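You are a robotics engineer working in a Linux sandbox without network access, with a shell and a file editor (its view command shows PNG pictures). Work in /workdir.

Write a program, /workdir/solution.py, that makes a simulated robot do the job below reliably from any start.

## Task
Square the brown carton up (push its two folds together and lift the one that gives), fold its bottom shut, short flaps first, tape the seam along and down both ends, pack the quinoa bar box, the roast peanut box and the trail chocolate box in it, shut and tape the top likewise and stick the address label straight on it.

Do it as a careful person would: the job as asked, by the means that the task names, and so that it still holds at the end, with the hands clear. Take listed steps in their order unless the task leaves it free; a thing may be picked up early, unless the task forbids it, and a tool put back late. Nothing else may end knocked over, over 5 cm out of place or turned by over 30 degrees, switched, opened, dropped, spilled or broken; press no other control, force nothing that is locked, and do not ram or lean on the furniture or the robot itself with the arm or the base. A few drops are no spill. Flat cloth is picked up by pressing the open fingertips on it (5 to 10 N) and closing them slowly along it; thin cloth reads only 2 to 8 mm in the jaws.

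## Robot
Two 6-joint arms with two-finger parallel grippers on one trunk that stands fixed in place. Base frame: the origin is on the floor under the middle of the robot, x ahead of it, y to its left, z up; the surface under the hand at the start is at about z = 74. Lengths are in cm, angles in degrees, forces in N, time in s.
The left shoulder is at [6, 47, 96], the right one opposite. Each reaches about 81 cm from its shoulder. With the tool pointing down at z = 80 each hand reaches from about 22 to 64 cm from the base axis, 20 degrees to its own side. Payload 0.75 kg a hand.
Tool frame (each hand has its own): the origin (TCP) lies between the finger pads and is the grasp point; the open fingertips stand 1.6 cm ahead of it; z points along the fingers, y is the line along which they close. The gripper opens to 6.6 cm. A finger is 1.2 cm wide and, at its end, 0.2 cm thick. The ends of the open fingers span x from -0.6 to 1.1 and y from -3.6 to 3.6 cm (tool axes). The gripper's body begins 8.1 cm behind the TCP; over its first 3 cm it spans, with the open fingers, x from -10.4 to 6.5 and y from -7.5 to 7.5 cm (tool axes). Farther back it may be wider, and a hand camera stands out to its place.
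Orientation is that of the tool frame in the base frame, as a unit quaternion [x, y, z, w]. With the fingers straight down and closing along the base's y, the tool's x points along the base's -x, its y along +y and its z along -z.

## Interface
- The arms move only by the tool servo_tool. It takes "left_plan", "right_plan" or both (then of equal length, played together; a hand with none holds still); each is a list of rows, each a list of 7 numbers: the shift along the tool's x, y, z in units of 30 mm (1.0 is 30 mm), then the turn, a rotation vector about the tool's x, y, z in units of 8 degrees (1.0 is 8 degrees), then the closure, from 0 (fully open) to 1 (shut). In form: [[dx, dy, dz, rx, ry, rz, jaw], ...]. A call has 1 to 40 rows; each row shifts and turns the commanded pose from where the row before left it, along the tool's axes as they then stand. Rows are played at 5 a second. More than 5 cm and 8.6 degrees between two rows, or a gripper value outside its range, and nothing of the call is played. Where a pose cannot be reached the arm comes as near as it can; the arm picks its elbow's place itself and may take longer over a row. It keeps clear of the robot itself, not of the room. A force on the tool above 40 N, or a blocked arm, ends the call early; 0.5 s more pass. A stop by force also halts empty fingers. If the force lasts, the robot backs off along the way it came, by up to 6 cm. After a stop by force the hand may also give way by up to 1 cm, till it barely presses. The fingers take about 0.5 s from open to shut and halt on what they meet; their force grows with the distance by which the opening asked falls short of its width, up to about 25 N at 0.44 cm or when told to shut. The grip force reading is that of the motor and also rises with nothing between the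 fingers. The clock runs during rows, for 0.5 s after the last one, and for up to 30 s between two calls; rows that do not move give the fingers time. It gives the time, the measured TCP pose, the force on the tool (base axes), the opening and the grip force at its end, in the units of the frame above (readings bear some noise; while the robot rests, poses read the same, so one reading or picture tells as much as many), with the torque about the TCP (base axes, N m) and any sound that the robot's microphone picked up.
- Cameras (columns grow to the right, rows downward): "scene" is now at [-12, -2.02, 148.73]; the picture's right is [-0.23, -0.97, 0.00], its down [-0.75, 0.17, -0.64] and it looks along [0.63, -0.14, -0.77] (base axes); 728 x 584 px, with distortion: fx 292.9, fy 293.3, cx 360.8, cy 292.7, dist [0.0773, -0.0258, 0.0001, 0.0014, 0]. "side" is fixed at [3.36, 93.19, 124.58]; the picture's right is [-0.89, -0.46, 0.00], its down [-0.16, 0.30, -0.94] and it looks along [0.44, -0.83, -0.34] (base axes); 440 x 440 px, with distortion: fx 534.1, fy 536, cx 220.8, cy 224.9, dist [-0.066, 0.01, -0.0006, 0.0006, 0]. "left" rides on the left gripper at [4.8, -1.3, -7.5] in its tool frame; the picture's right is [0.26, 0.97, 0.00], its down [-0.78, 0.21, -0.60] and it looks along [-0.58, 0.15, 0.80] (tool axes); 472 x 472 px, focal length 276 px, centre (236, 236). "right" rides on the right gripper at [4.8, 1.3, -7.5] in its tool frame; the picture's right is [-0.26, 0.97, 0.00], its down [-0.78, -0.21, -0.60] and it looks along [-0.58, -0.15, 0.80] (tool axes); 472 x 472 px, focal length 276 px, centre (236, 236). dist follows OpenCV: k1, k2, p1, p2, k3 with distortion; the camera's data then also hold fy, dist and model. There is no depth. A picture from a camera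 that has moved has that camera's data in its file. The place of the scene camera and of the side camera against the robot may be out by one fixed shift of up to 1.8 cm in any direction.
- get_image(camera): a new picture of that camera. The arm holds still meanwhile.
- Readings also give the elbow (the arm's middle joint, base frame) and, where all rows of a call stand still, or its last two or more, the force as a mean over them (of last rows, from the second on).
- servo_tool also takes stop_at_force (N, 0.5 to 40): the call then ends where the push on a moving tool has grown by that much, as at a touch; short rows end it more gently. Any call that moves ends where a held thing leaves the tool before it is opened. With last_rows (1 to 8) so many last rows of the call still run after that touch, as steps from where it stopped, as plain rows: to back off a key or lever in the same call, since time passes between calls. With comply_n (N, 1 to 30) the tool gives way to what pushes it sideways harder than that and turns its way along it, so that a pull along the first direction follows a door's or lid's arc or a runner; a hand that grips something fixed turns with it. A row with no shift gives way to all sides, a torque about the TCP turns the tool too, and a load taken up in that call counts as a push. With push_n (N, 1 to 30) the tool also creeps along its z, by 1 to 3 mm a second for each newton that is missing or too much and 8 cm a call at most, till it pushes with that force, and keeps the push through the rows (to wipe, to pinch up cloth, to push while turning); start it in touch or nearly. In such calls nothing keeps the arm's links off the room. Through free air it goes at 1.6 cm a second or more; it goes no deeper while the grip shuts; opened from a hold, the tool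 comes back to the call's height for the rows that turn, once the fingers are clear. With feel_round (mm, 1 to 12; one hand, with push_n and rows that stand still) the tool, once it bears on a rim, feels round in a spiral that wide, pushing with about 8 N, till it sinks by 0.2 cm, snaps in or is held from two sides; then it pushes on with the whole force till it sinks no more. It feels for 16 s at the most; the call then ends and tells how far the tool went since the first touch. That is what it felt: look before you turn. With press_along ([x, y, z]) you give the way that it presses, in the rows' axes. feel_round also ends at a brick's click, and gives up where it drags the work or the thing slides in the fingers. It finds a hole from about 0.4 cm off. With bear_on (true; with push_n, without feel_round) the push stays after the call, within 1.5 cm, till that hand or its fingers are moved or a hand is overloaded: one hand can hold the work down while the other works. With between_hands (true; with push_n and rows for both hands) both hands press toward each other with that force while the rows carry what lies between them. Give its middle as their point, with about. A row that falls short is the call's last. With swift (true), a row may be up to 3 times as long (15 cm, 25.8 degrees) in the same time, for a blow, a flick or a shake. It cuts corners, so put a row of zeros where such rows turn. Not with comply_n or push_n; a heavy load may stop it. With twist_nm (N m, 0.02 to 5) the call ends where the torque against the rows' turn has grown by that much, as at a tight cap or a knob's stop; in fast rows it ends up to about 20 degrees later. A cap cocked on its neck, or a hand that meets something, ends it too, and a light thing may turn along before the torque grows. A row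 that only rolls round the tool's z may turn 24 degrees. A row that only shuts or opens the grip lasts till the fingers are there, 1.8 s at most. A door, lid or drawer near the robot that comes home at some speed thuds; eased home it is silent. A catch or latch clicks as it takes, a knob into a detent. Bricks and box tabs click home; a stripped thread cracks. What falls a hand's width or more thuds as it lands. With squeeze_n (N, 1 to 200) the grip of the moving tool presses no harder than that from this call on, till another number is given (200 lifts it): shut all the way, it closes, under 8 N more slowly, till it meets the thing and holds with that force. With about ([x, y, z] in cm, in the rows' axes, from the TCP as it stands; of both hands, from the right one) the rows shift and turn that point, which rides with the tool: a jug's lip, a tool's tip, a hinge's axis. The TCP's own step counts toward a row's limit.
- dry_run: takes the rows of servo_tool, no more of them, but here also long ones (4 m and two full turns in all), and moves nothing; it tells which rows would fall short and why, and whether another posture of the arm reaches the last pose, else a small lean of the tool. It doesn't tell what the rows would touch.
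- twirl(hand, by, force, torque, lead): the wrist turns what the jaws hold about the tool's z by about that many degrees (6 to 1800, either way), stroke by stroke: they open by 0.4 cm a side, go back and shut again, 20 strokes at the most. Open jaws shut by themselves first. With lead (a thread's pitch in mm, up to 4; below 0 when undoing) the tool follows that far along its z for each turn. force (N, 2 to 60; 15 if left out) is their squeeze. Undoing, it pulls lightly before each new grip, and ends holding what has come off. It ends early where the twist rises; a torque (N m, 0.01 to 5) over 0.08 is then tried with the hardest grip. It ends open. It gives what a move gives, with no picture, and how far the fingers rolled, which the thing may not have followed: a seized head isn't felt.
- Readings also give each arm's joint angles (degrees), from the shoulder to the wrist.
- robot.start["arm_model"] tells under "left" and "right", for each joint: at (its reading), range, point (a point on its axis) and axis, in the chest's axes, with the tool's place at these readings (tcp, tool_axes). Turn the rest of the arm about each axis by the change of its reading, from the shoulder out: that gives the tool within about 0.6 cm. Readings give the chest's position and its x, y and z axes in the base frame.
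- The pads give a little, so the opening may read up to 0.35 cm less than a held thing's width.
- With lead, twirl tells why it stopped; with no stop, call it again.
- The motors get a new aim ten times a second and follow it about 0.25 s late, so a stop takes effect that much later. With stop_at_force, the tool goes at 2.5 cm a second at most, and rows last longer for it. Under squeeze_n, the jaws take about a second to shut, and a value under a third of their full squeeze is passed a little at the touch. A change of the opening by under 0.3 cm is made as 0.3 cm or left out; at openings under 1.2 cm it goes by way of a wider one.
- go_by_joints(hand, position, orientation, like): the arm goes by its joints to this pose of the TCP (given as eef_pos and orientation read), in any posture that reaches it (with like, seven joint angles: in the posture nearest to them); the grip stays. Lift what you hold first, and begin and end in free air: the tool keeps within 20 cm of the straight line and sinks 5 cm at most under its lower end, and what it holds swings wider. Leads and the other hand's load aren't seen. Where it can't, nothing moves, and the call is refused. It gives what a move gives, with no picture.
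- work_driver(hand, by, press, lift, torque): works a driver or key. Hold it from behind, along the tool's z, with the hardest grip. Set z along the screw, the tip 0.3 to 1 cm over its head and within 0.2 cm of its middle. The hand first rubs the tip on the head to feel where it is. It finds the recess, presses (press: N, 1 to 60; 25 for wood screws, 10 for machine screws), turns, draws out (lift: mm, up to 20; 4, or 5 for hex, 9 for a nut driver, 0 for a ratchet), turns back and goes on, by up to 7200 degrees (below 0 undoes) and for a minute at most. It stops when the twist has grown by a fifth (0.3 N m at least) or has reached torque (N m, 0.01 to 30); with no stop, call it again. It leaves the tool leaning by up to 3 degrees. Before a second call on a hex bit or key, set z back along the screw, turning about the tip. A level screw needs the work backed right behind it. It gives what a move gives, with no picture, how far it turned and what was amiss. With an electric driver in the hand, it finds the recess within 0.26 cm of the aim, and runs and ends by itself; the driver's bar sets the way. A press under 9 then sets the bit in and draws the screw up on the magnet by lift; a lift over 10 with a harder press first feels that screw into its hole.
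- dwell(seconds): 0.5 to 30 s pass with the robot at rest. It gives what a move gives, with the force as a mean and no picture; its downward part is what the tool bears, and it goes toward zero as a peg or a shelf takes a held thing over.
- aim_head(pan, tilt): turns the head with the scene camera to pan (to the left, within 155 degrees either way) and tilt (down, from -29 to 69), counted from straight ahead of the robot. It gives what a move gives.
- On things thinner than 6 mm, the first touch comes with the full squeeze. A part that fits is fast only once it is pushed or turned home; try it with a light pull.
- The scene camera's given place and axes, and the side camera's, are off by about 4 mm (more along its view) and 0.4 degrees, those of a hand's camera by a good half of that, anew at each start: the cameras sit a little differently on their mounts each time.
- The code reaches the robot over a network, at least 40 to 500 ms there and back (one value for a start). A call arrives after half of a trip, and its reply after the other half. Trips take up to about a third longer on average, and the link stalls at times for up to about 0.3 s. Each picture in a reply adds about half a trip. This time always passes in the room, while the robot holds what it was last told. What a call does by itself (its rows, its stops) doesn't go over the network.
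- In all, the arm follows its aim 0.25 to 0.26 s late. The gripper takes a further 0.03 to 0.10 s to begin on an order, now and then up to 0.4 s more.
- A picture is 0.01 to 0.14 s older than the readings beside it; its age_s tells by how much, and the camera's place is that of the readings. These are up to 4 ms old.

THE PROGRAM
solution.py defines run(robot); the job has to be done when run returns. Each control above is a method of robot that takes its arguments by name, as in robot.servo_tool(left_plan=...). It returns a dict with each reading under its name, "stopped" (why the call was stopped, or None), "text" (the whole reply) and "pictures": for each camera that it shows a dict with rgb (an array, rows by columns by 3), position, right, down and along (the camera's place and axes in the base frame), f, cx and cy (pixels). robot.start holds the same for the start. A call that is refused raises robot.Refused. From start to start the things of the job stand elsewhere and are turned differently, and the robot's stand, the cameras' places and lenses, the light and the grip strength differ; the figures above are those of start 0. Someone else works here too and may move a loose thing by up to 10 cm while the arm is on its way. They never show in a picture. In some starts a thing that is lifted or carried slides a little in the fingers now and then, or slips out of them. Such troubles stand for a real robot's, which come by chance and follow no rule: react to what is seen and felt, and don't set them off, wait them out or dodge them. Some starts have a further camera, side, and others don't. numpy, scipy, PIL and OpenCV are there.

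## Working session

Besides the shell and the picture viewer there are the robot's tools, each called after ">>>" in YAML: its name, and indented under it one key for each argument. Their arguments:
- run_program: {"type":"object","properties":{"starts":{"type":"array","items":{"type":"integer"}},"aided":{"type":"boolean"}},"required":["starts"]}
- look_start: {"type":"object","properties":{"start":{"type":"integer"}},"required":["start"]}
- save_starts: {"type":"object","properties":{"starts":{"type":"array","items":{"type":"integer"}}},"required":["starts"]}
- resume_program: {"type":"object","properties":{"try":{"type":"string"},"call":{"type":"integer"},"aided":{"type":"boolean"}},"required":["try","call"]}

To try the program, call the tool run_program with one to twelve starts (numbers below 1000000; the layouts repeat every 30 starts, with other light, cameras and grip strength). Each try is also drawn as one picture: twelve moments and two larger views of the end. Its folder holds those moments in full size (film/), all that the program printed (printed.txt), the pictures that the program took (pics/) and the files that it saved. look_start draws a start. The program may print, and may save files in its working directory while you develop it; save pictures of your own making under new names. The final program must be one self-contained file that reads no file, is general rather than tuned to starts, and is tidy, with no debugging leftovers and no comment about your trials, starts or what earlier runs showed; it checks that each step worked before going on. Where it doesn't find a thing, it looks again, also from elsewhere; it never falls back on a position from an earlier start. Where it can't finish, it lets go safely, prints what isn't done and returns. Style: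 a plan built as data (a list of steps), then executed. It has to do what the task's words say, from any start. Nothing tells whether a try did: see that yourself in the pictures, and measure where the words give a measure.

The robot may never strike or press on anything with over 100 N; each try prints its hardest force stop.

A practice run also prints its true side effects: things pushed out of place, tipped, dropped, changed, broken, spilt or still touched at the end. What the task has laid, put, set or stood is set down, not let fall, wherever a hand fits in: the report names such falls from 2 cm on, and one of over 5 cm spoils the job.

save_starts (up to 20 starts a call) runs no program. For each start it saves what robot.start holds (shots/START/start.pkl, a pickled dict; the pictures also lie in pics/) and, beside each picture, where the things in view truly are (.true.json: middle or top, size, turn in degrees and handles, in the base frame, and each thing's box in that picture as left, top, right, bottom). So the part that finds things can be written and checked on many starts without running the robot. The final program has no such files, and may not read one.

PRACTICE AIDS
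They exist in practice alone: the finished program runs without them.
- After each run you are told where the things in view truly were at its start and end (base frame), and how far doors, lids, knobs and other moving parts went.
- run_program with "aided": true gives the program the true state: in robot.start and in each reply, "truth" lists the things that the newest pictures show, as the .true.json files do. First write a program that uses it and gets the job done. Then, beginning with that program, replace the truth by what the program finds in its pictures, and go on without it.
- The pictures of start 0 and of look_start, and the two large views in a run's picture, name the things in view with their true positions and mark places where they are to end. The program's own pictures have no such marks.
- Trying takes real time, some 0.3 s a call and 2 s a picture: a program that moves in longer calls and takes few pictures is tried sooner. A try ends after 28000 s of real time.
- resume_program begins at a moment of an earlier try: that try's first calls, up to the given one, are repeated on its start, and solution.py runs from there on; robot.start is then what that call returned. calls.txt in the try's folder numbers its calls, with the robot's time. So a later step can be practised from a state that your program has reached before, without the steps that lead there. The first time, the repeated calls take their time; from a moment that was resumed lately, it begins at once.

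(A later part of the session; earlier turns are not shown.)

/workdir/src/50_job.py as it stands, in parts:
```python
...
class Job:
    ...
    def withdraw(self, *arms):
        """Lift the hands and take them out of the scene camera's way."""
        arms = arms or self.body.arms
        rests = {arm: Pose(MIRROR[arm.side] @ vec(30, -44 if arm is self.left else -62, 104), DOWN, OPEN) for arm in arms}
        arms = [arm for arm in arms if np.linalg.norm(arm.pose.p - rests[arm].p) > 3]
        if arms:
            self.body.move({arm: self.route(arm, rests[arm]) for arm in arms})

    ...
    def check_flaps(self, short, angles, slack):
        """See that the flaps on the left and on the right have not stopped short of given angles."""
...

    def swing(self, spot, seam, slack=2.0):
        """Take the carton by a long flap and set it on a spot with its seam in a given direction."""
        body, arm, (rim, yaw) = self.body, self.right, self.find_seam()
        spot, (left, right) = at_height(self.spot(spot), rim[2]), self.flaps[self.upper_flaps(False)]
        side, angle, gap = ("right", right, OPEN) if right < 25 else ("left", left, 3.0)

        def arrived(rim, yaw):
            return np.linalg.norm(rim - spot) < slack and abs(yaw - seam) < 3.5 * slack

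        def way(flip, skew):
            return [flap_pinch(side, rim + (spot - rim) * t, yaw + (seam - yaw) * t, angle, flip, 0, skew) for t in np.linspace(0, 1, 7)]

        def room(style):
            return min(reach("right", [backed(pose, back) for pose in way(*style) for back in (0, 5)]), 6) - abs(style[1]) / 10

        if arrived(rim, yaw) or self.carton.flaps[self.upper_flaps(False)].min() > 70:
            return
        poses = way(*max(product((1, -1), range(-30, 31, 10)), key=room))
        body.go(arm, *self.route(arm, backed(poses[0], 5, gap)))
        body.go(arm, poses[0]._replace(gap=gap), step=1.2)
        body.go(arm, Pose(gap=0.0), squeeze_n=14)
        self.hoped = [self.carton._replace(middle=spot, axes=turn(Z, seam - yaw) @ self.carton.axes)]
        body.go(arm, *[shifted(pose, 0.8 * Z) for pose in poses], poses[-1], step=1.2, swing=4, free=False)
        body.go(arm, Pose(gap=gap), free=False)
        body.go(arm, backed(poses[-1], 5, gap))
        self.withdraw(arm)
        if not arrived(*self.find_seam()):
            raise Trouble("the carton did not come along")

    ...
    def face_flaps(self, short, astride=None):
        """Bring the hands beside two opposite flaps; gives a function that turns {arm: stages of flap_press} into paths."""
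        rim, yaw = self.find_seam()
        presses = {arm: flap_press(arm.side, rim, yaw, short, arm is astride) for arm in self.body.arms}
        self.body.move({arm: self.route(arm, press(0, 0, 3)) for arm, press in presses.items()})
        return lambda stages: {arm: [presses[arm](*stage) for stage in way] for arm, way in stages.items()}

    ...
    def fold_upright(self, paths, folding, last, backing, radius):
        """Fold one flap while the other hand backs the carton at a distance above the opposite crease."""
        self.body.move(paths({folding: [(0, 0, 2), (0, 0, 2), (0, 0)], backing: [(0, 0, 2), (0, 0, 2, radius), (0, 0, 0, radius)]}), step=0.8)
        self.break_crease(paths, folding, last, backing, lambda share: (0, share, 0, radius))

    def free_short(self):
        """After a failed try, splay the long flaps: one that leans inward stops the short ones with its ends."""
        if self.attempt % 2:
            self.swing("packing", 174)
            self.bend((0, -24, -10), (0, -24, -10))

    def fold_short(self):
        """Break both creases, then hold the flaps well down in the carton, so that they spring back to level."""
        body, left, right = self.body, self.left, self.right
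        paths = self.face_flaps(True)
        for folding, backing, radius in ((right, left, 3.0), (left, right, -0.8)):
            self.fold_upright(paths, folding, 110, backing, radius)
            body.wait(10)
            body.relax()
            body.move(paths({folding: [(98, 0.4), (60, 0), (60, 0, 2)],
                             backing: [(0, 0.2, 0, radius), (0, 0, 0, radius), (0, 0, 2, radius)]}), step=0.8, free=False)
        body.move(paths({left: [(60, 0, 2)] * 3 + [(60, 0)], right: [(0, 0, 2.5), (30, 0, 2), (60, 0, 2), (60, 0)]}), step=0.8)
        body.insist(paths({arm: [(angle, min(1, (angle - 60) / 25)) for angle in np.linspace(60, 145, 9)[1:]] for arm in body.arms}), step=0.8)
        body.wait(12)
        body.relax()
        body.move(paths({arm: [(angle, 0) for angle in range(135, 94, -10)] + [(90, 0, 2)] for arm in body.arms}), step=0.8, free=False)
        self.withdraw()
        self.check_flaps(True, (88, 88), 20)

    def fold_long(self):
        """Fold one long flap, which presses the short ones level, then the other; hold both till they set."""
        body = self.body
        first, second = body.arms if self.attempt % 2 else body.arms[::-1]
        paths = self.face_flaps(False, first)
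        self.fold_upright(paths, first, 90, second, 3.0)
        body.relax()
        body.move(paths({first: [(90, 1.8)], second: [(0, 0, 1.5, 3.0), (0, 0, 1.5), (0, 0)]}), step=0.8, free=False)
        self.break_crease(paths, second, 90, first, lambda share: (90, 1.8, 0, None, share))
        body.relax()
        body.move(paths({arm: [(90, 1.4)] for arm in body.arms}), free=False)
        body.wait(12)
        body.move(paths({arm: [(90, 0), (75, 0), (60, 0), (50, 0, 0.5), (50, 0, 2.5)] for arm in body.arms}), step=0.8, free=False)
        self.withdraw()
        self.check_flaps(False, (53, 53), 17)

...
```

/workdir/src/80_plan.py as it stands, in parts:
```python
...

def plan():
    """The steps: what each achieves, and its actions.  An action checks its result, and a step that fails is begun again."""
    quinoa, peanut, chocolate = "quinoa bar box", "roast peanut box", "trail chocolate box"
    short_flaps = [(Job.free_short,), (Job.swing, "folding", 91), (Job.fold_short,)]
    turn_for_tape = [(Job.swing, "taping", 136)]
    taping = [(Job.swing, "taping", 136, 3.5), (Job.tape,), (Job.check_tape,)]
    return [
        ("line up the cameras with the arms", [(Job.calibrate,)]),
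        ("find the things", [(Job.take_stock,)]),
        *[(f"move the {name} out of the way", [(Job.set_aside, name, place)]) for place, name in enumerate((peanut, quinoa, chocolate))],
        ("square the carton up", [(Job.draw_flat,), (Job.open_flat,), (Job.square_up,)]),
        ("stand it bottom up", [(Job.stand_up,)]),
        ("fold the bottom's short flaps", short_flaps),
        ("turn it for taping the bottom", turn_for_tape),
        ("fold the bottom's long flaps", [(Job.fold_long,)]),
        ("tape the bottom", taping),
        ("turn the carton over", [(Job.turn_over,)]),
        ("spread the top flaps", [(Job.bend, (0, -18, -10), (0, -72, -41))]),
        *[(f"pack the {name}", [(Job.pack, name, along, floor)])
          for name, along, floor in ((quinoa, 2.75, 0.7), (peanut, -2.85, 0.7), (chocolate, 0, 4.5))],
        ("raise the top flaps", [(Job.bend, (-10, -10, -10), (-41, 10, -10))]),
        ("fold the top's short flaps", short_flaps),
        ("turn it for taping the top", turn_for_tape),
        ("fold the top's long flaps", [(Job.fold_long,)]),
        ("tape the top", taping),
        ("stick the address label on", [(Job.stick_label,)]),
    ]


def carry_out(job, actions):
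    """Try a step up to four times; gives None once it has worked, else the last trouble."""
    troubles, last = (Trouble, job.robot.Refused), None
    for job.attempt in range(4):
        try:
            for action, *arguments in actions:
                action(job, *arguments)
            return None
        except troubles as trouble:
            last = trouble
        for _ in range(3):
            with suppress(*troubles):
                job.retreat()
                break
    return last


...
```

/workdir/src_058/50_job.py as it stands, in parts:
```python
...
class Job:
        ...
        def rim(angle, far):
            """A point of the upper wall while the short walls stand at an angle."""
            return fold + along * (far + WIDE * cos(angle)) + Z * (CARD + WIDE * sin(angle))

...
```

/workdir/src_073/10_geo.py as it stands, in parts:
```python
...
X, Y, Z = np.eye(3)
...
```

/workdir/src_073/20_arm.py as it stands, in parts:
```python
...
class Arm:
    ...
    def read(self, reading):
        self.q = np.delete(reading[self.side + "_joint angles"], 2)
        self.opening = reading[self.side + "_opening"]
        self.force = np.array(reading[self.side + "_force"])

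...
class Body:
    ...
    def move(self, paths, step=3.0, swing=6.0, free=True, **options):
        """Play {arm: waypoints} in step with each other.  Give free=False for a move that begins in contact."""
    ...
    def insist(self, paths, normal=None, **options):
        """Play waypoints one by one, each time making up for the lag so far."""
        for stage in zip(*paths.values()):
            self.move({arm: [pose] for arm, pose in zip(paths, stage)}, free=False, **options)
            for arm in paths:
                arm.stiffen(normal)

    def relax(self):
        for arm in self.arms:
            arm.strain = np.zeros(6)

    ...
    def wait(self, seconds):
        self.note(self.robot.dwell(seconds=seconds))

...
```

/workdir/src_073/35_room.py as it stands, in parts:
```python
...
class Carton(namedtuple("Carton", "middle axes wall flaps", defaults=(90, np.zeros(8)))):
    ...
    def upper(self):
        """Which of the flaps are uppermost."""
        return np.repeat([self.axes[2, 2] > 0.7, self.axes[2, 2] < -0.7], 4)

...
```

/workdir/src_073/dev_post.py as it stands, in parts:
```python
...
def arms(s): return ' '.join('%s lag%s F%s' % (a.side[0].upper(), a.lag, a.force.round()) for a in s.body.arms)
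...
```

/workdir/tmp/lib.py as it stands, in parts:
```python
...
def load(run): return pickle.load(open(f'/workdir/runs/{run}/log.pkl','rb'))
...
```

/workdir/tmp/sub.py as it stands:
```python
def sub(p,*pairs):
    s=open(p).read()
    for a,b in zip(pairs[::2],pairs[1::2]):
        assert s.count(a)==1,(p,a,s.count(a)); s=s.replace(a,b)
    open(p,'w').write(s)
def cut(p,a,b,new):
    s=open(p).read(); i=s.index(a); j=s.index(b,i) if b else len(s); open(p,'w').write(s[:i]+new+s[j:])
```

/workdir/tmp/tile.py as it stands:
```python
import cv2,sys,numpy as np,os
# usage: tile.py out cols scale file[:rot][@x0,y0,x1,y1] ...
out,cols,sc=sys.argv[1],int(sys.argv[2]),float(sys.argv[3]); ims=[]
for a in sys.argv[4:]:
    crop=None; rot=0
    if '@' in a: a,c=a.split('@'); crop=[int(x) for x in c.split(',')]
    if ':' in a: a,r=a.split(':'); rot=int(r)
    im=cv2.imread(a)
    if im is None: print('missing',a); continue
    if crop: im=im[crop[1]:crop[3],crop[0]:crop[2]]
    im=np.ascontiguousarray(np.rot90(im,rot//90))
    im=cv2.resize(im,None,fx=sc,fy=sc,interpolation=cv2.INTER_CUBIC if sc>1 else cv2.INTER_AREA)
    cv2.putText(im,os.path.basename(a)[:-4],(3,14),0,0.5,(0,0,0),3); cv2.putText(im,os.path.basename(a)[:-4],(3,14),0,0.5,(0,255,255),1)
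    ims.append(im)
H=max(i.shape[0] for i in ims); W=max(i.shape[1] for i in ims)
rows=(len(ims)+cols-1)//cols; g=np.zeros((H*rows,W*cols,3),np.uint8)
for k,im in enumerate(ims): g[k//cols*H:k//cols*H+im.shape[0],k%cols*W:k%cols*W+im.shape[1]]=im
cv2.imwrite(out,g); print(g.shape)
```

```bash
cd /workdir && cut -c1-220 runs/075_start3/notes.txt; python3 tmp/tile.py tmp/a.png 2 2.6 runs/075_start3/117sm.png@210,150,520,450 runs/075_start3/202s.png@210,150,520,450
```

```text
#111 carton [ 41.3 -12.8  81.8] yaw -88 wall 90 q 0.46 [] T [41.3, -12.6, 74.2] -87.0 0
#113 [ 29.9  43.9 102.7] [ 28.3 -14.4  90.4] 6.6 L lag[ 0.1  0.1 -0.3] F[ 1. -0. -2.] R lag[-0.3  0.1  0.1] F[-0.  2.  2.] T [41.3, -12.6, 74.2] -87.0 0 rw=90 lw=90
#115 [ 29.9  43.9 102.7] [ 32.5 -12.6  89. ] 6.6 L lag[ 0.1  0.1 -0.3] F[ 0. -1. -3.] R lag[-0.  0.  0.] F[-1. -3.  2.] T [41.3, -12.6, 74.2] -87.0 0 lw=90 rw=90
#117 [ 29.9  43.9 102.7] [ 32.7 -12.2  89.5] 0.92 L lag[ 0.1  0.1 -0.3] F[-0. -0. -2.] R lag[-0.2 -0.4 -0.5] F[-1. -2.  8.] T [41.3, -12.6, 74.2] -87.0 0 bb=-3 lw=92 rw=92
#119 [ 29.9  43.9 102.7] [50.2 -7.9 96. ] 0.25 L lag[ 0.1  0.1 -0.3] F[ 1.  0. -2.] R lag[-0.  -0.1 -0.7] F[5. 3. 2.] T [34.9, -8.5, 86.7] -89.0 88 lw=90 rw=90
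#121 [ 29.9  43.9 102.7] [50.2 -7.9 95.5] 6.56 L lag[ 0.1  0.1 -0.3] F[ 0. -1. -2.] R lag[-0.  -0.1 -0.3] F[ 1.  0. -0.] T [35.0, -8.5, 86.6] -89.0 90 lw=90 rw=90
#123 [ 29.9  43.9 102.7] [50.2 -9.6 99.5] 6.56 L lag[ 0.1  0.1 -0.3] F[ 1. -1. -1.] R lag[-0.   0.   0.5] F[ 2.  0. -2.] T [35.0, -8.5, 86.6] -89.0 90 rw=90 lw=90
#125 [ 29.9  43.9 102.7] [ 30.2 -62.1 102.4] 6.56 L lag[ 0.1  0.1 -0.3] F[ 1. -0. -2.] R lag[-0.2  0.1  0. ] F[-2.  2. -2.] T [35.0, -8.5, 86.6] -89.0 90
#126 carton [43.  -8.8 86.5] yaw -90 wall 89 q 0.51 [ 6. -0.  0.  8.] T [35.0, -8.5, 86.6] -89.0 90
#127 carton [43.  -8.8 86.5] yaw -90 wall 88 q 0.51 [ 6. -1.  0.  7.] T [35.0, -8.5, 86.6] -89.0 90
#135 carton [40.6  0.4 86.5] yaw -6 wall 88 q 0.50 [2. 0. 2. 2.] T [39.3, -7.2, 86.6] -6.0 90
#136 carton [40.6  0.4 86.5] yaw -6 wall 88 q 0.51 [2. 0. 2. 1.] T [39.3, -7.2, 86.6] -6.0 90
#141   hold L lag[0.5 0.4 0. ] F[ 4. -6.  0.] R lag[ 0.2 -0.4 -0.1] F[5. 6. 0.] T [38.9, -7.1, 86.7] -6.0 90 fb=-18 bb=-19 lw=90 rw=90
#147 carton [40.4  0.2 86.5] yaw -6 wall 88 q 0.50 [-4. -8.  3.  2.] T [39.3, -7.3, 86.6] -6.0 90 bb=-8
#147 -- 7 fold the bottom's short flaps
#148 carton [40.4  0.2 86.5] yaw -6 wall 88 q 0.50 [-4. -8.  3.  2.] T [39.3, -7.3, 86.6] -6.0 90 bb=-8
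#156 carton [42.5 -8.8 86.5] yaw -89 wall 88 q 0.53 [-9. -7. -2.  7.] T [34.3, -8.6, 86.6] -88.0 90
#157 carton [42.5 -8.8 86.5] yaw -89 wall 88 q 0.53 [-9. -7. -2.  7.] T [34.3, -8.6, 86.6] -88.0 90
#171   hold L lag[0.1 0.  0.2] F[ 3. -1. -2.] R lag[-0.  -0.1 -0. ] F[-3.  0.  4.] T [34.4, -9.1, 87.2] -88.0 90 rb=110 rw=90 lw=90 bb=-8 fb=-8
#186   hold L lag[-0.2 -0.  -0.1] F[-3.  3.  4.] R lag[-0.  -0.   0.2] F[-1. -0. -3.] T [31.8, -7.4, 86.7] -91.0 90 lb=107 rw=87 rb=66 lw=87 bb=-8 fb=-8
#198   hold L lag[-0.1  0.1 -0.1] F[-5.  3.  2.] R lag[-0.4 -0.6 -1.3] F[ 0.  6. 21.] T [30.6, -1.1, 86.6] -113.0 90 lb=133 lw=87 bb=-7 rb=142 rw=87 fb=-8 bt=5
#202 carton [37.7 -4.8 86.5] yaw -116 wall 89 q 0.66 [-6. -9. 64. 86.] T [30.4, -1.2, 86.6] -115.0 90 lw=89
#202 TROUBLE a flap has sprung back [('steps', 't = carry_out(job, actions)'), ('carry_out', 'action(job, *arguments)'), ('fold_short', 'self.check_flaps(True, (88, 88), 20)')] L lag[ 0.2  0.  -0.2] F[ 3. -1.  2.] R lag[
#209 carton [37.7 -4.7 86.5] yaw -116 wall 90 q 0.64 [-6. -9. 62. 86.] T [30.4, -1.2, 86.6] -115.0 90 lw=89 lb=81
#217 carton [40.5  1.  86.5] yaw -6 wall 87 q 0.53 [96. -6. 91. 20.] T [39.2, -6.5, 86.6] -6.0 90 bb=-7 lb=80
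#218 carton [40.5  0.9 86.5] yaw -6 wall 87 q 0.53 [98. -7. 92. 20.] T [39.2, -6.5, 86.6] -6.0 90 bb=-7 lb=80
#223   hold L lag[ 0.5  0.6 -0.1] F[ 5. -6. -0.] R lag[ 0.2 -0.2  0.1] F[4. 6. 0.] T [38.7, -6.7, 86.7] -5.0 90 bb=-21 fb=-21 lb=80 rb=86 lw=87 rw=87
#229 carton [40.4  0.6 86.5] yaw -6 wall 86 q 0.54 [ 96. -10.  91.  20.] T [39.0, -6.8, 86.6] -6.0 90 bb=-10 lb=80
#230 carton [40.4  0.6 86.5] yaw -6 wall 86 q 0.53 [ 96. -10.  91.  20.] T [39.0, -6.8, 86.6] -6.0 90 bb=-10 lb=80
#238 carton [42.2 -8.8 86.5] yaw -90 wall 87 q 0.63 [ -6. -11.  85.  95.] T [34.2, -8.3, 86.6] -89.0 90
#239 carton [42.2 -8.8 86.5] yaw -90 wall 88 q 0.62 [ -7. -10.  84.  96.] T [34.2, -8.3, 86.6] -89.0 90
#253   hold L lag[-0.1 -0.1  0.2] F[ 1. -1. -3.] R lag[-0.1  0.4  0.1] F[-4. -1.  2.] T [34.3, -8.3, 86.6] -89.0 90 rb=114 rw=87 lb=80 lw=87 bb=-10 fb=-9
#268   hold L lag[-0.4 -0.2 -0.1] F[-5.  3.  1.] R lag[-0.1  0.1  0.2] F[-0. -0. -1.] T [34.2, -7.8, 86.6] -89.0 90 lb=107 rw=87 rb=86 lw=87 bb=-10 fb=-9
#280   hold L lag[ 0.   0.  -0.2] F[-4.  1.  2.] R lag[-0.1  0.  -0.3] F[-2.  4.  3.] T [34.1, -8.1, 86.6] -89.0 90 lb=138 rb=148 rw=89 lw=89 bb=-10 fb=-9
#284 carton [42.1 -8.3 86.5] yaw -89 wall 88 q 0.65 [ -7. -12.  90.  94.] T [34.1, -8.1, 86.6] -89.0 90
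(780, 1612, 3)
```

View /workdir/tmp/a.png

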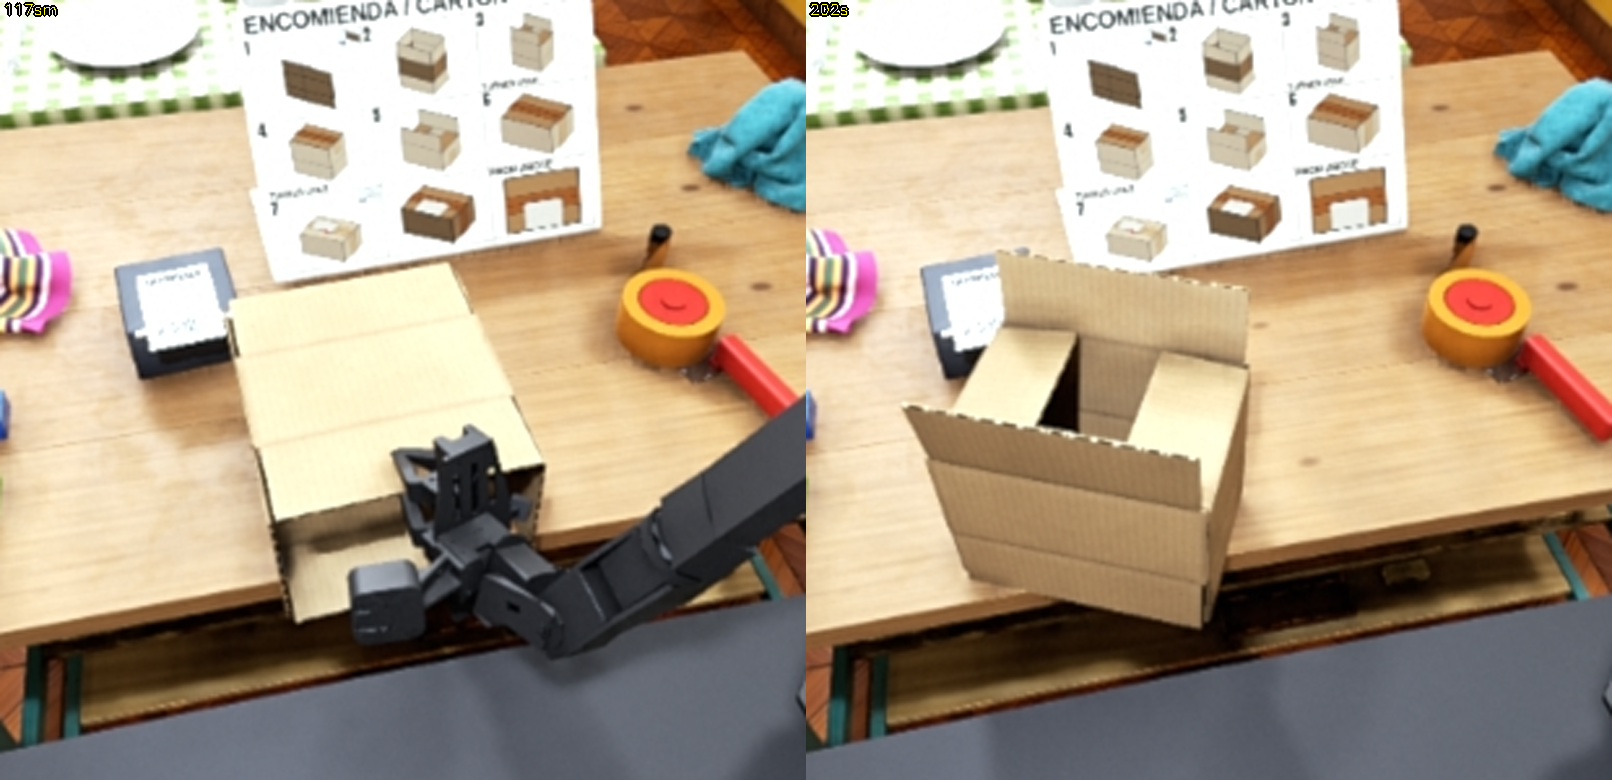

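```bash
cd /workdir && cat > tmp/lag2.py <<'E'
# lag2.py run from to : compact, both hands
import pickle,numpy as np,sys
G={}; exec(open('src/10_geo.py').read(),G)
D=pickle.load(open(f'runs/{sys.argv[1]}/log.pkl','rb')); L=D['log']; Z={a['side']:a['zero'] for a in D['snaps']['end']['arms']}
f=lambda v,p=1:','.join('%.*f'%(p,x) for x in v)
for e in L:
    if int(sys.argv[2])<=e['n']<=int(sys.argv[3]):
        r=e['r']; o=[]
        for h in ('left','right'):
            q=np.delete(r[h+'_joint angles'],2)+Z[h]; p,A=G['forward'](h,q); g=e['goal'][h]; tip=p+1.6*A[:,2]
            w=G['inverse'](h,*e['aim'][h])[0]+Z[h][0]-q[0]
            o+=[h[0].upper(),f(tip),'lag',f(g[0]+1.6*g[1][:,2]-tip),'F',f(r[h+'_force'],0),'w%.1f'%w,'|']
        print(e['n'],*o,(r['stopped'] or '')[:50],r.get('heard') or '')
E
python3 tmp/lag2.py 075_start3 158 199; echo; python3 tmp/lag2.py 073_start3 158 183
```

```text
158 L 42.4,5.7,97.4 lag -0.2,-0.0,0.1 F 0,1,2 w0.2 | R 42.9,-23.5,97.3 lag -0.1,0.2,0.2 F -0,0,1 w0.3 |  
159 L 42.2,2.6,94.5 lag 0.1,0.0,0.0 F -4,3,0 w0.1 | R 42.6,-20.3,97.6 lag 0.0,-0.1,-0.1 F -3,-0,1 w0.0 |  
160 L 42.3,2.5,94.4 lag 0.0,0.2,0.1 F -2,2,-1 w0.9 | R 42.5,-19.1,97.5 lag 0.1,-0.1,0.0 F 1,-2,-2 w0.9 |  
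161 L 42.3,2.5,94.4 lag 0.0,0.2,0.1 F -3,5,0 w0.7 | R 42.8,-18.4,97.4 lag -0.2,0.2,-0.1 F 1,-4,-2 w1.2 |  
162 L 42.3,2.6,94.4 lag -0.1,0.1,0.1 F -2,4,0 w0.5 | R 42.6,-17.3,96.9 lag 0.0,0.1,-0.0 F 0,-4,-2 w1.3 |  
163 L 42.4,2.6,94.4 lag -0.1,0.0,0.1 F -0,2,-1 w0.4 | R 42.6,-16.4,96.5 lag -0.0,-0.1,-0.3 F -3,-4,2 w1.1 |  
164 L 42.4,2.6,94.4 lag -0.1,0.0,0.1 F 2,1,-1 w0.3 | R 42.6,-15.5,95.4 lag 0.0,-0.4,-0.0 F -2,-2,5 w0.6 |  
165 L 42.4,2.6,94.4 lag -0.1,0.0,0.1 F 2,-1,-2 w0.2 | R 42.5,-15.3,94.8 lag 0.1,-0.3,-0.1 F -2,-1,6 w0.4 |  
166 L 42.3,2.7,94.4 lag -0.0,-0.0,0.1 F 4,-1,-1 w0.1 | R 42.4,-15.1,94.0 lag 0.2,-0.3,-0.1 F -1,-1,6 w0.2 |  
167 L 42.4,2.7,94.4 lag -0.1,-0.1,0.1 F 4,-2,-1 w0.1 | R 42.4,-15.0,93.1 lag 0.2,-0.4,-0.1 F -2,-1,6 w-0.1 |  
168 L 42.2,2.8,94.3 lag 0.0,-0.1,0.2 F 3,-1,-2 w0.0 | R 42.5,-15.2,92.2 lag 0.1,-0.2,0.1 F -3,-2,4 w-0.1 |  
169 L 42.3,2.8,94.3 lag -0.0,-0.1,0.2 F 3,-2,-2 w0.2 | R 42.5,-15.5,91.6 lag 0.0,-0.1,-0.1 F -4,-0,5 w-0.2 |  
170 L 42.1,2.6,94.3 lag 0.1,0.0,0.2 F 3,-1,-2 w-0.0 | R 42.6,-15.7,90.9 lag -0.0,-0.1,-0.0 F -3,0,4 w-0.4 |  
172 L 42.1,2.6,94.3 lag 0.1,0.0,0.2 F 2,-2,-3 w-0.0 | R 42.6,-15.8,90.8 lag -0.1,-0.0,0.1 F -3,-0,4 w-0.4 |  
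173 L 42.2,4.5,94.4 lag 0.0,0.1,0.1 F 3,-3,-2 w-0.2 | R 42.4,-16.6,96.4 lag 0.2,-0.0,-0.1 F 1,0,-2 w-0.1 |  
174 L 42.3,2.8,97.7 lag 0.0,-0.2,-0.2 F -4,2,1 w0.2 | R 42.8,-20.3,90.7 lag -0.2,-0.1,0.0 F -2,-1,1 w0.0 |  
175 L 42.1,1.6,97.4 lag 0.2,-0.1,0.1 F -4,5,1 w1.0 | R 42.8,-20.2,90.7 lag -0.2,-0.2,0.0 F -4,-2,0 w0.8 |  
176 L 42.6,0.7,97.2 lag -0.3,-0.2,0.0 F -4,7,2 w1.2 | R 42.8,-20.2,90.7 lag -0.2,-0.1,0.0 F -2,-4,2 w0.6 |  
177 L 42.6,-0.4,97.0 lag -0.3,-0.1,-0.1 F -2,6,3 w1.3 | R 42.9,-20.3,90.7 lag -0.3,-0.0,-0.0 F -0,-3,-1 w0.5 |  
178 L 42.7,-1.1,96.6 lag -0.4,-0.1,-0.4 F -3,6,4 w1.4 | R 42.9,-20.3,90.7 lag -0.3,0.0,0.0 F 1,-3,-1 w0.4 |  
179 L 42.6,-1.9,95.8 lag -0.2,0.2,-0.3 F -2,4,4 w1.3 | R 42.9,-20.3,90.7 lag -0.3,0.0,0.0 F 1,-1,-2 w0.3 |  
180 L 42.5,-2.2,94.9 lag -0.1,0.2,-0.2 F -1,2,5 w0.8 | R 42.9,-20.3,90.7 lag -0.3,0.0,0.0 F 1,-0,-1 w0.2 |  
181 L 42.3,-2.4,94.0 lag 0.0,0.1,-0.2 F -2,2,8 w0.5 | R 42.9,-20.3,90.7 lag -0.3,0.0,0.0 F 2,0,-0 w0.0 |  
182 L 42.4,-2.6,93.6 lag -0.0,0.2,-0.6 F -2,3,10 w0.2 | R 42.8,-20.4,90.5 lag -0.1,0.1,0.2 F 3,-0,-1 w-0.0 |  
183 L 42.2,-2.2,91.5 lag 0.1,-0.1,0.7 F -4,2,4 w0.1 | R 42.7,-20.5,90.4 lag -0.0,0.1,0.3 F 0,0,-2 w-0.1 |  
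184 L 42.4,-2.1,91.4 lag -0.1,-0.0,0.2 F -3,2,4 w0.0 | R 42.7,-20.5,90.4 lag -0.0,0.1,0.3 F 1,-1,-2 w0.0 |  
185 L 42.5,-1.9,91.0 lag -0.2,-0.0,-0.1 F -3,3,4 w-0.2 | R 42.7,-20.3,90.5 lag -0.0,-0.0,0.2 F -1,-0,-3 w-0.1 |  
187 L 42.5,-1.9,90.9 lag -0.1,-0.1,0.0 F -3,1,4 w-0.3 | R 42.7,-20.3,90.6 lag -0.0,-0.0,0.1 F -0,-0,-2 w-0.1 |  
188 L 42.3,-1.0,96.5 lag 0.1,-0.1,-0.1 F 4,-4,-1 w-0.1 | R 42.7,-22.3,90.6 lag 0.0,-0.0,0.1 F 4,1,-2 w-0.1 |  
189 L 42.4,-2.1,94.9 lag -0.0,0.0,-0.3 F -4,2,2 w0.1 | R 42.5,-15.6,94.8 lag 0.1,-0.0,-0.1 F -1,-0,1 w0.1 |  
190 L 42.1,-2.4,93.7 lag 0.2,0.1,0.1 F -3,2,1 w0.1 | R 42.4,-15.3,93.7 lag 0.2,-0.1,0.1 F -3,-2,-0 w-0.0 |  
191 L 42.1,-2.4,92.7 lag 0.2,0.0,0.3 F -4,3,2 w0.0 | R 42.5,-15.4,92.8 lag 0.0,0.0,0.1 F -3,-1,2 w0.1 |  
192 L 42.3,-2.3,92.1 lag 0.1,0.0,0.1 F -5,3,3 w-0.1 | R 42.8,-15.3,92.4 lag -0.2,-0.1,-0.3 F -2,-1,4 w-0.1 |  
193 L 42.7,-2.0,91.6 lag -0.3,-0.1,-0.2 F -5,5,4 w-0.0 | R 42.8,-15.6,91.7 lag -0.2,0.0,-0.3 F -2,1,6 w-0.2 |  
194 L 42.5,-1.7,90.7 lag -0.1,-0.1,0.1 F -5,2,3 w-0.1 | R 42.7,-15.7,91.0 lag -0.1,-0.1,-0.3 F -1,2,9 w-0.4 |  
195 L 42.5,-1.6,90.3 lag -0.2,0.1,-0.1 F -4,3,1 w-0.4 | R 42.8,-15.8,90.7 lag -0.2,-0.3,-0.6 F -1,3,12 w-0.7 |  
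196 L 42.3,-1.1,89.7 lag -0.0,0.0,-0.1 F -5,2,3 w-0.6 | R 42.8,-16.0,90.6 lag -0.2,-0.6,-1.0 F 1,4,17 w-1.1 |  
197 L 42.4,-0.8,89.2 lag -0.1,0.1,-0.1 F -5,3,2 w-0.7 | R 43.0,-16.4,90.4 lag -0.4,-0.6,-1.3 F 0,6,21 w-0.9 |  
199 L 42.4,-0.8,89.2 lag -0.1,0.1,-0.1 F -4,1,1 w-0.8 | R 43.1,-16.4,90.4 lag -0.5,-0.6,-1.3 F 1,5,23 w-1.0 |  

158 L 44.1,4.8,94.4 lag 0.2,0.1,0.1 F 4,-2,-3 w-0.2 | R 44.1,-16.4,96.4 lag -0.0,0.1,-0.0 F 1,-1,-2 w0.0 |  
159 L 44.4,3.0,97.8 lag -0.1,-0.1,-0.3 F -4,3,1 w0.2 | R 44.1,-20.1,90.7 lag -0.0,-0.0,0.0 F -2,-1,2 w0.1 |  
160 L 44.3,1.8,97.5 lag -0.0,0.0,0.0 F -3,6,1 w1.1 | R 44.3,-19.9,90.6 lag -0.2,-0.2,0.1 F -1,-3,1 w0.8 |  
161 L 44.6,1.1,97.2 lag -0.3,-0.4,0.1 F -4,7,1 w1.5 | R 44.3,-20.0,90.6 lag -0.2,-0.1,0.1 F -2,-3,0 w0.7 |  
162 L 44.4,-0.1,96.9 lag -0.1,-0.1,0.0 F -3,7,1 w1.5 | R 44.3,-20.1,90.6 lag -0.2,0.0,0.1 F 0,-4,-1 w0.7 |  
163 L 44.5,-0.9,96.5 lag -0.2,0.0,-0.3 F -3,8,3 w1.6 | R 44.4,-20.2,90.6 lag -0.3,0.1,0.1 F 0,-3,-2 w0.7 |  
164 L 44.3,-1.6,95.8 lag -0.0,0.2,-0.4 F -3,5,5 w1.3 | R 44.4,-20.2,90.6 lag -0.3,0.1,0.1 F 1,-2,-2 w0.6 |  
165 L 44.2,-2.1,94.9 lag 0.1,0.2,-0.3 F -2,4,6 w0.8 | R 44.4,-20.2,90.6 lag -0.3,0.1,0.1 F 1,-2,-2 w0.6 |  
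166 L 44.2,-2.4,94.0 lag 0.1,0.3,-0.2 F -3,2,7 w0.3 | R 44.3,-20.1,90.6 lag -0.2,0.0,0.1 F 1,-2,-2 w0.5 |  
167 L 44.1,-2.4,93.2 lag 0.1,0.3,-0.1 F -3,2,5 w0.1 | R 44.3,-20.0,90.8 lag -0.2,-0.1,-0.1 F 4,-0,-2 w0.2 |  
168 L 44.2,-2.0,92.0 lag 0.0,-0.0,0.2 F -3,3,6 w0.2 | R 44.3,-20.0,90.8 lag -0.2,-0.1,-0.1 F 2,-0,-2 w-0.1 |  
169 L 44.3,-1.7,91.4 lag -0.0,-0.2,0.1 F -4,2,4 w0.1 | R 44.3,-20.0,90.8 lag -0.2,-0.1,-0.1 F 2,-1,-2 w-0.2 |  
170 L 44.5,-1.6,91.0 lag -0.2,-0.1,-0.0 F -4,2,4 w-0.2 | R 44.3,-20.0,90.8 lag -0.2,-0.1,-0.1 F 3,0,-3 w-0.2 |  
172 L 44.5,-1.5,90.8 lag -0.2,-0.2,0.1 F -5,2,3 w-0.2 | R 44.3,-20.0,90.8 lag -0.2,-0.1,-0.1 F 3,0,-2 w-0.2 |  
173 L 44.3,-0.8,96.3 lag 0.0,0.0,0.0 F 5,-4,-1 w-0.1 | R 44.0,-22.0,90.7 lag 0.0,-0.1,-0.0 F 4,0,-2 w-0.2 |  
174 L 44.5,-1.7,95.0 lag -0.2,-0.1,-0.4 F -4,2,-0 w0.2 | R 44.2,-15.4,94.7 lag -0.1,0.0,-0.0 F -0,0,2 w0.2 |  
175 L 44.3,-1.9,93.8 lag -0.1,-0.1,-0.1 F -5,3,0 w0.3 | R 44.1,-15.2,93.6 lag 0.1,0.1,0.1 F -4,-2,2 w0.3 |  
176 L 44.2,-2.1,92.6 lag 0.0,0.0,0.3 F -4,3,2 w0.1 | R 44.1,-14.9,92.8 lag 0.0,-0.1,0.2 F -5,-3,4 w0.1 |  
177 L 44.3,-1.7,91.9 lag -0.0,-0.3,0.3 F -4,3,3 w0.1 | R 44.1,-15.2,92.0 lag 0.0,0.0,0.1 F -3,-2,2 w-0.0 |  
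178 L 44.6,-1.7,91.3 lag -0.3,-0.2,0.1 F -4,3,2 w0.0 | R 44.3,-15.5,91.4 lag -0.2,0.1,0.0 F -3,-2,3 w-0.1 |  
179 L 44.5,-1.6,90.9 lag -0.3,-0.0,-0.2 F -5,2,4 w-0.2 | R 44.3,-15.6,90.9 lag -0.2,0.0,-0.1 F -3,0,3 w-0.3 |  
180 L 44.4,-1.2,90.2 lag -0.2,-0.1,-0.0 F -4,2,4 w-0.5 | R 44.4,-16.2,90.3 lag -0.2,0.2,-0.1 F -3,0,5 w-0.2 |  
181 L 44.7,-0.5,89.8 lag -0.5,-0.3,-0.2 F -5,3,3 w-0.4 | R 44.4,-16.7,89.8 lag -0.2,0.3,-0.2 F -2,-1,5 w-0.0 |  
182 L 45.1,-0.2,89.7 lag -0.8,-0.2,-0.6 F -3,2,5 w0.1 | R 44.1,-16.6,89.5 lag 0.1,-0.2,-0.4 F -4,-2,8 w-0.2 |  
```

```bash
cd /workdir && cat > tmp/e.py <<'E'
exec(open('tmp/sub.py').read())
J='src/50_job.py'
cut(J,'    def fold_short(self):','    def fold_long','''    def fold_short(self, side, radius):
        """Break the crease of one short flap; the other hand backs the carton so far above its rim."""
        body = self.body
        folding, backing = body.arms if side == "left" else body.arms[::-1]
        paths = self.face_flaps(True)
        self.fold_upright(paths, folding, 110, backing, radius)
        body.wait(10)
        body.relax()
        body.move(paths({folding: [(98, 0.4), (60, 0), (60, 0, 2)],
                         backing: [(0, 0.2, 0, radius), (0, 0, 0, radius), (0, 0, 2, radius)]}), step=0.8, free=False)
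        self.withdraw()
        self.check_flaps(True, (66 * (side == "left"), 66), 30)

    def set_short(self):
        """Hold both short flaps well down in the carton, so that they spring back to level."""
        body, paths = self.body, self.face_flaps(True)
        body.move(paths({arm: [(30, 0, 2), (60, 0, 2), (60, 0)] for arm in body.arms}), step=1.0)
        body.insist(paths({arm: [(angle, min(1, (angle - 60) / 25)) for angle in np.linspace(60, 145, 9)[1:]] for arm in body.arms}), step=0.8)
        body.wait(12)
        body.relax()
        body.move(paths({arm: [(angle, 0) for angle in range(135, 94, -10)] + [(90, 0, 2)] for arm in body.arms}), step=0.8, free=False)
        self.withdraw()
        self.check_flaps(True, (88, 88), 14)

''')
cut('src/80_plan.py','def plan():','def carry_out','''def closing(end):
    """The steps that shut and tape the carton's upper end."""
    to_fold, to_tape = (Job.swing, "folding", 91, 2.5), (Job.swing, "taping", 136)
    return [
        (f"fold the {end}'s right short flap", [(Job.free_short,), to_fold, (Job.fold_short, "right", 3.0)]),
        (f"fold the {end}'s left short flap", [(Job.free_short,), to_fold, (Job.fold_short, "left", -0.8)]),
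        (f"press the {end}'s short flaps down", [to_fold, (Job.set_short,)]),
        (f"turn the carton for taping the {end}", [(*to_tape, 2.0)]),
        (f"fold the {end}'s long flaps", [(Job.fold_long,)]),
        (f"tape the {end}", [(*to_tape, 3.5), (Job.tape,), (Job.check_tape,)]),
    ]


def plan():
    """The steps: what each achieves, and its actions.  An action checks its result, and a step that fails is begun again."""
    quinoa, peanut, chocolate = "quinoa bar box", "roast peanut box", "trail chocolate box"
    return [
        ("line up the cameras with the arms", [(Job.calibrate,)]),
        ("find the things", [(Job.take_stock,)]),
        *[(f"move the {name} out of the way", [(Job.set_aside, name, place)]) for place, name in enumerate((peanut, quinoa, chocolate))],
        ("square the carton up", [(Job.draw_flat,), (Job.open_flat,), (Job.square_up,)]),
        ("stand it bottom up", [(Job.stand_up,)]),
        *closing("bottom"),
        ("turn the carton over", [(Job.turn_over,)]),
        ("spread the top flaps", [(Job.bend, (0, -20, -10), (0, -72, -41))]),
        *[(f"pack the {name}", [(Job.pack, name, along, floor)])
          for name, along, floor in ((quinoa, 2.75, 0.7), (peanut, -2.85, 0.7), (chocolate, 0, 4.5))],
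        ("raise the top flaps", [(Job.bend, (-10, -10, -10), (-41, 10, -10))]),
        *closing("top"),
        ("stick the address label on", [(Job.stick_label,)]),
    ]


''')
sub(J,'def swing(self, spot, seam, slack=2.0):','def swing(self, spot, seam, slack):','self.swing("packing", 174)','self.swing("packing", 174, 3.5)')
E
python3 tmp/e.py; grep -n "hold" runs/071_start0/notes.txt | cut -c1-200; grep -n "hold" runs/069_start0/notes.txt | cut -c1-200; grep -n TROUBLE runs/069_start0/notes.txt | cut -c1-400; python3 tmp/lag2.py 069_start0 98 102; python3 tmp/lag2.py 069_start0 109 116
```

```text
3:#218   hold L lag[ 0.1  0.  -0.3] F[ 3. -3. 16.] R lag[-0.1  0.1  0.1] F[1. 1. 3.] T [31.6, -19.8, 86.6] -44.0 90 bb=90 fb=90 lb=90 rb=90 lw=92 rw=92 ft=5
53:#337   hold L lag[0.2 0.2 0.2] F[ 2. -6. -2.] R lag[ 0.2 -0.2 -0.1] F[1. 3. 4.] T [33.9, -9.5, 79.2] 173.0 90 ft=-70 bt=-14 rw=92 fb=90 rb=90 bb=90 lw=92
65:#404   hold L lag[-0.  -0.   0.1] F[ 2. -1.  6.] R lag[-0.2  0.  -0.2] F[-3. -4.  0.] T [33.7, -9.4, 79.2] 171.0 90 ft=20 bt=-6 rw=92 lw=92 fb=90 lb=90 rb=90
71:#434   hold L lag[-0.  -0.1  0.2] F[ 1.  0. -2.] R lag[-0.2  0.1  0.1] F[-0.  1.  3.] T [29.1, -11.7, 79.2] 95.0 90 lt=107 lw=92 rw=92 lb=90 bb=90 fb=90 rb=90
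72:#449   hold L lag[-0.3 -0.1 -0. ] F[-2.  1.  6.] R lag[-0.1  0.   0.2] F[-0.  0. -3.] T [29.0, -11.8, 79.2] 96.0 90 rt=106 lw=92 lt=64 rw=92 rb=90 lb=90 bb=90 fb=90
73:#461   hold L lag[-0.9 -0.4 -0.4] F[-3.  5.  8.] R lag[-0.5  0.5 -0.4] F[-2. -6. 10.] T [29.1, -11.6, 79.2] 95.0 90 lt=146 rt=143 lw=92 rw=92 lb=90 rb=90 bt=-3 ft=5 bb=90 fb=90
80:#498   hold L lag[-0.1  0.  -0.1] F[ 2. -3. 12.] R lag[0.3 0.2 0.3] F[-4. -4.  2.] T [31.6, -20.1, 79.2] 139.0 90 bt=90 ft=90 rt=90 lt=90 fb=90 bb=90 rb=90 rw=92 lb=90 lw=92
16:#113   hold L lag[ 0.4 -0.   0.1] F[-0.  5.  8.] R lag[-0.  -0.  -0.3] F[ 2. -5.  2.] T [35.7, -16.3, 74.2] -90.0 0 lw=58
18:#122   hold L lag[-0.5  0.2 -0.3] F[-1.  7.  1.] R lag[ 0.   0.2 -0. ] F[-3. -6. 19.] T [35.5, -16.6, 74.2] -89.0 0 lw=86
19:#126   hold L lag[0.2 0.1 0.1] F[ 3. -2. -3.] R lag[ 0.2  0.1 -0. ] F[-5. -5.  8.] T [35.6, -16.5, 74.2] -90.0 0 rw=135 lw=135
27:#154   hold L lag[-0.3 -0.2  0.4] F[-1.  1. -2.] R lag[-0.1  0.  -0. ] F[-2.  0.  4.] T [31.3, -13.1, 86.9] -88.0 90 rb=110 lw=89
28:#169   hold L lag[ 0.2  0.  -0.1] F[-3.  2.  6.] R lag[-0.2  0.1  0.1] F[ 3. -0. -3.] T [31.0, -13.2, 86.7] -86.0 90 lb=108 rb=66 lw=87
29:#181   hold L lag[-1.  -0.  -0.9] F[-3.  3.  7.] R lag[-0.1 -0.  -0.4] F[-1. -3. 10.] T [31.3, -12.5, 86.6] -88.0 90 rb=146 lb=132 lw=86
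36:#210   hold L lag[-0.4 -0.6  1.9] F[-1.  3.  1.] R lag[ 0.   0.1 -0.2] F[ 1. -0.  2.] T [29.0, -23.6, 86.5] -38.0 89 fb=83 rb=89 lb=89 lw=90 ft=12
40:#236   hold L lag[-0.3 -0.7  2.6] F[ 5. -5. -1.] R lag[0.1 0.3 0.7] F[3. 1. 3.] T [26.0, -27.2, 86.5] -39.0 90 fb=90 rb=90 lb=90 lw=90 ft=11
44:#262   hold L lag[-3.3 -1.6  0.7] F[ 5.  1. 11.] R lag[ 0.3  0.1 -0. ] F[ 0. -0.  2.] T [25.2, -28.4, 86.2] -45.0 89 fb=90 rb=90 lb=90 lw=90 bt=-4 ft=19
13:#100 TROUBLE the move was stopped: stopped in row 12 (left hand): the force on the tool passed its limit at 40 N (the readings are from after the stop); the commanded pose is now the measured one [('carry_out', 'action(job, *arguments)'), ('open_flat', 'self.meet_folds(stop(8), lift(max(angle, 2), 9, 3), along)'), ('meet_folds', 'self.body.move({arm: [beside[arm], beside[arm]._replace(push')] L
38:#214 TROUBLE a flap has sprung back [('steps', 't = carry_out(job, actions)'), ('carry_out', 'action(job, *arguments)'), ('fold_long', 'self.check_flaps(False, (53, 53), 17)')] L lag[ 0.2  0.1 -0.4] F[ 3. -0.  1.] R lag[-0.1 -0.1  0. ] F[-2.  1. -1.]
42:#240 TROUBLE a flap has sprung back [('steps', 't = carry_out(job, actions)'), ('carry_out', 'action(job, *arguments)'), ('fold_long', 'self.check_flaps(False, (53, 53), 17)')] L lag[ 0.3 -0.  -0.1] F[ 2. -1.  0.] R lag[0.  0.1 0.2] F[-1.  1. -2.]
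48:#269 TROUBLE the move was stopped: stopped in row 16 (left hand): the force on the tool passed its limit at 44 N (the readings are from after the stop); the commanded pose is now the measured one [('carry_out', 'action(job, *arguments)'), ('tape', 'body.go(left, straddle(rim, yaw, 3.5, 4), straddle(rim, yaw,'), ('go', 'self.move({arm: path}, **options)')] L lag[0. 0. 0.] F[ 1. -4.  3.] R lag[-0
50:#276 TROUBLE the left arm cannot reach that far [('carry_out', 'action(job, *arguments)'), ('tape', 'body.go(left, *self.route(left, straddle(rim, yaw, 6), rim[2'), ('go', 'self.move({arm: path}, **options)')] L lag[0. 0. 0.] F[-2.  0. -1.] R lag[ 0.1 -0.1 -0.4] F[ 3. -1.  2.]
52:#283 TROUBLE the left arm cannot reach that far [('carry_out', 'action(job, *arguments)'), ('tape', 'body.go(left, *self.route(left, straddle(rim, yaw, 6), rim[2'), ('go', 'self.move({arm: path}, **options)')] L lag[0. 0. 0.] F[ 2. -0.  2.] R lag[-0.  -0.1  0.3] F[1. 0. 2.]
54:#289 TROUBLE the left arm cannot reach that far [('carry_out', 'action(job, *arguments)'), ('tape', 'body.go(left, *self.route(left, straddle(rim, yaw, 6), rim[2'), ('go', 'self.move({arm: path}, **options)')] L lag[0. 0. 0.] F[0. 1. 2.] R lag[-0.  -0.   0.3] F[-2.  2. -2.]
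99 L 36.3,-3.3,76.1 lag -0.2,0.1,0.1 F -2,2,2 w0.2 | R 36.3,-45.0,76.6 lag -0.1,-0.0,-0.1 F -2,1,2 w-0.0 |  
100 L 36.8,-4.5,74.3 lag -0.7,-0.9,-0.1 F 1,0,3 w3.2 | R 36.4,-44.5,74.7 lag -0.2,1.6,-0.2 F -2,1,0 w4.8 | stopped in row 12 (left hand): the force on the to 
102 L 36.8,-4.5,74.3 lag 0.0,0.0,0.0 F 0,-0,2 w0.1 | R 36.4,-44.5,74.7 lag 0.0,0.0,0.0 F -1,1,2 w0.1 |  
109 L 36.1,-3.4,75.8 lag 0.1,0.1,0.4 F -3,2,3 w0.1 | R 36.1,-44.8,76.3 lag 0.0,-0.2,0.2 F -2,0,0 w-0.0 |  
110 L 35.9,-5.4,74.2 lag 0.3,-0.0,0.0 F -2,9,-2 w1.6 | R 36.1,-42.6,74.7 lag 0.1,-0.2,-0.2 F 1,-8,4 w1.6 |  
111 L 36.0,-5.5,74.2 lag 0.2,0.1,-0.0 F 0,18,-3 w4.2 | R 36.2,-41.5,80.3 lag -0.0,-0.1,-0.2 F 2,-18,3 w4.2 |  
112 L 35.8,-5.4,74.1 lag 0.4,-0.0,0.1 F -0,5,8 w0.9 | R 36.2,-35.8,87.0 lag -0.0,-0.0,-0.3 F 2,-5,2 w1.4 |  
114 L 35.8,-5.4,74.1 lag 0.4,-0.0,0.1 F -0,5,8 w0.9 | R 36.2,-35.7,87.1 lag -0.1,-0.1,-0.3 F 1,-5,2 w1.3 |  
115 L 35.9,-5.4,74.1 lag 0.2,-0.1,0.1 F 0,0,9 w-0.2 | R 36.4,-41.0,81.5 lag -0.2,0.2,-0.0 F -1,-0,2 w-0.2 |  
116 L 36.0,-2.3,75.0 lag 0.2,-0.1,0.2 F 2,-2,-3 w-0.1 | R 36.2,-44.5,80.4 lag -0.1,0.0,-0.0 F -2,1,0 w-0.2 |  
```

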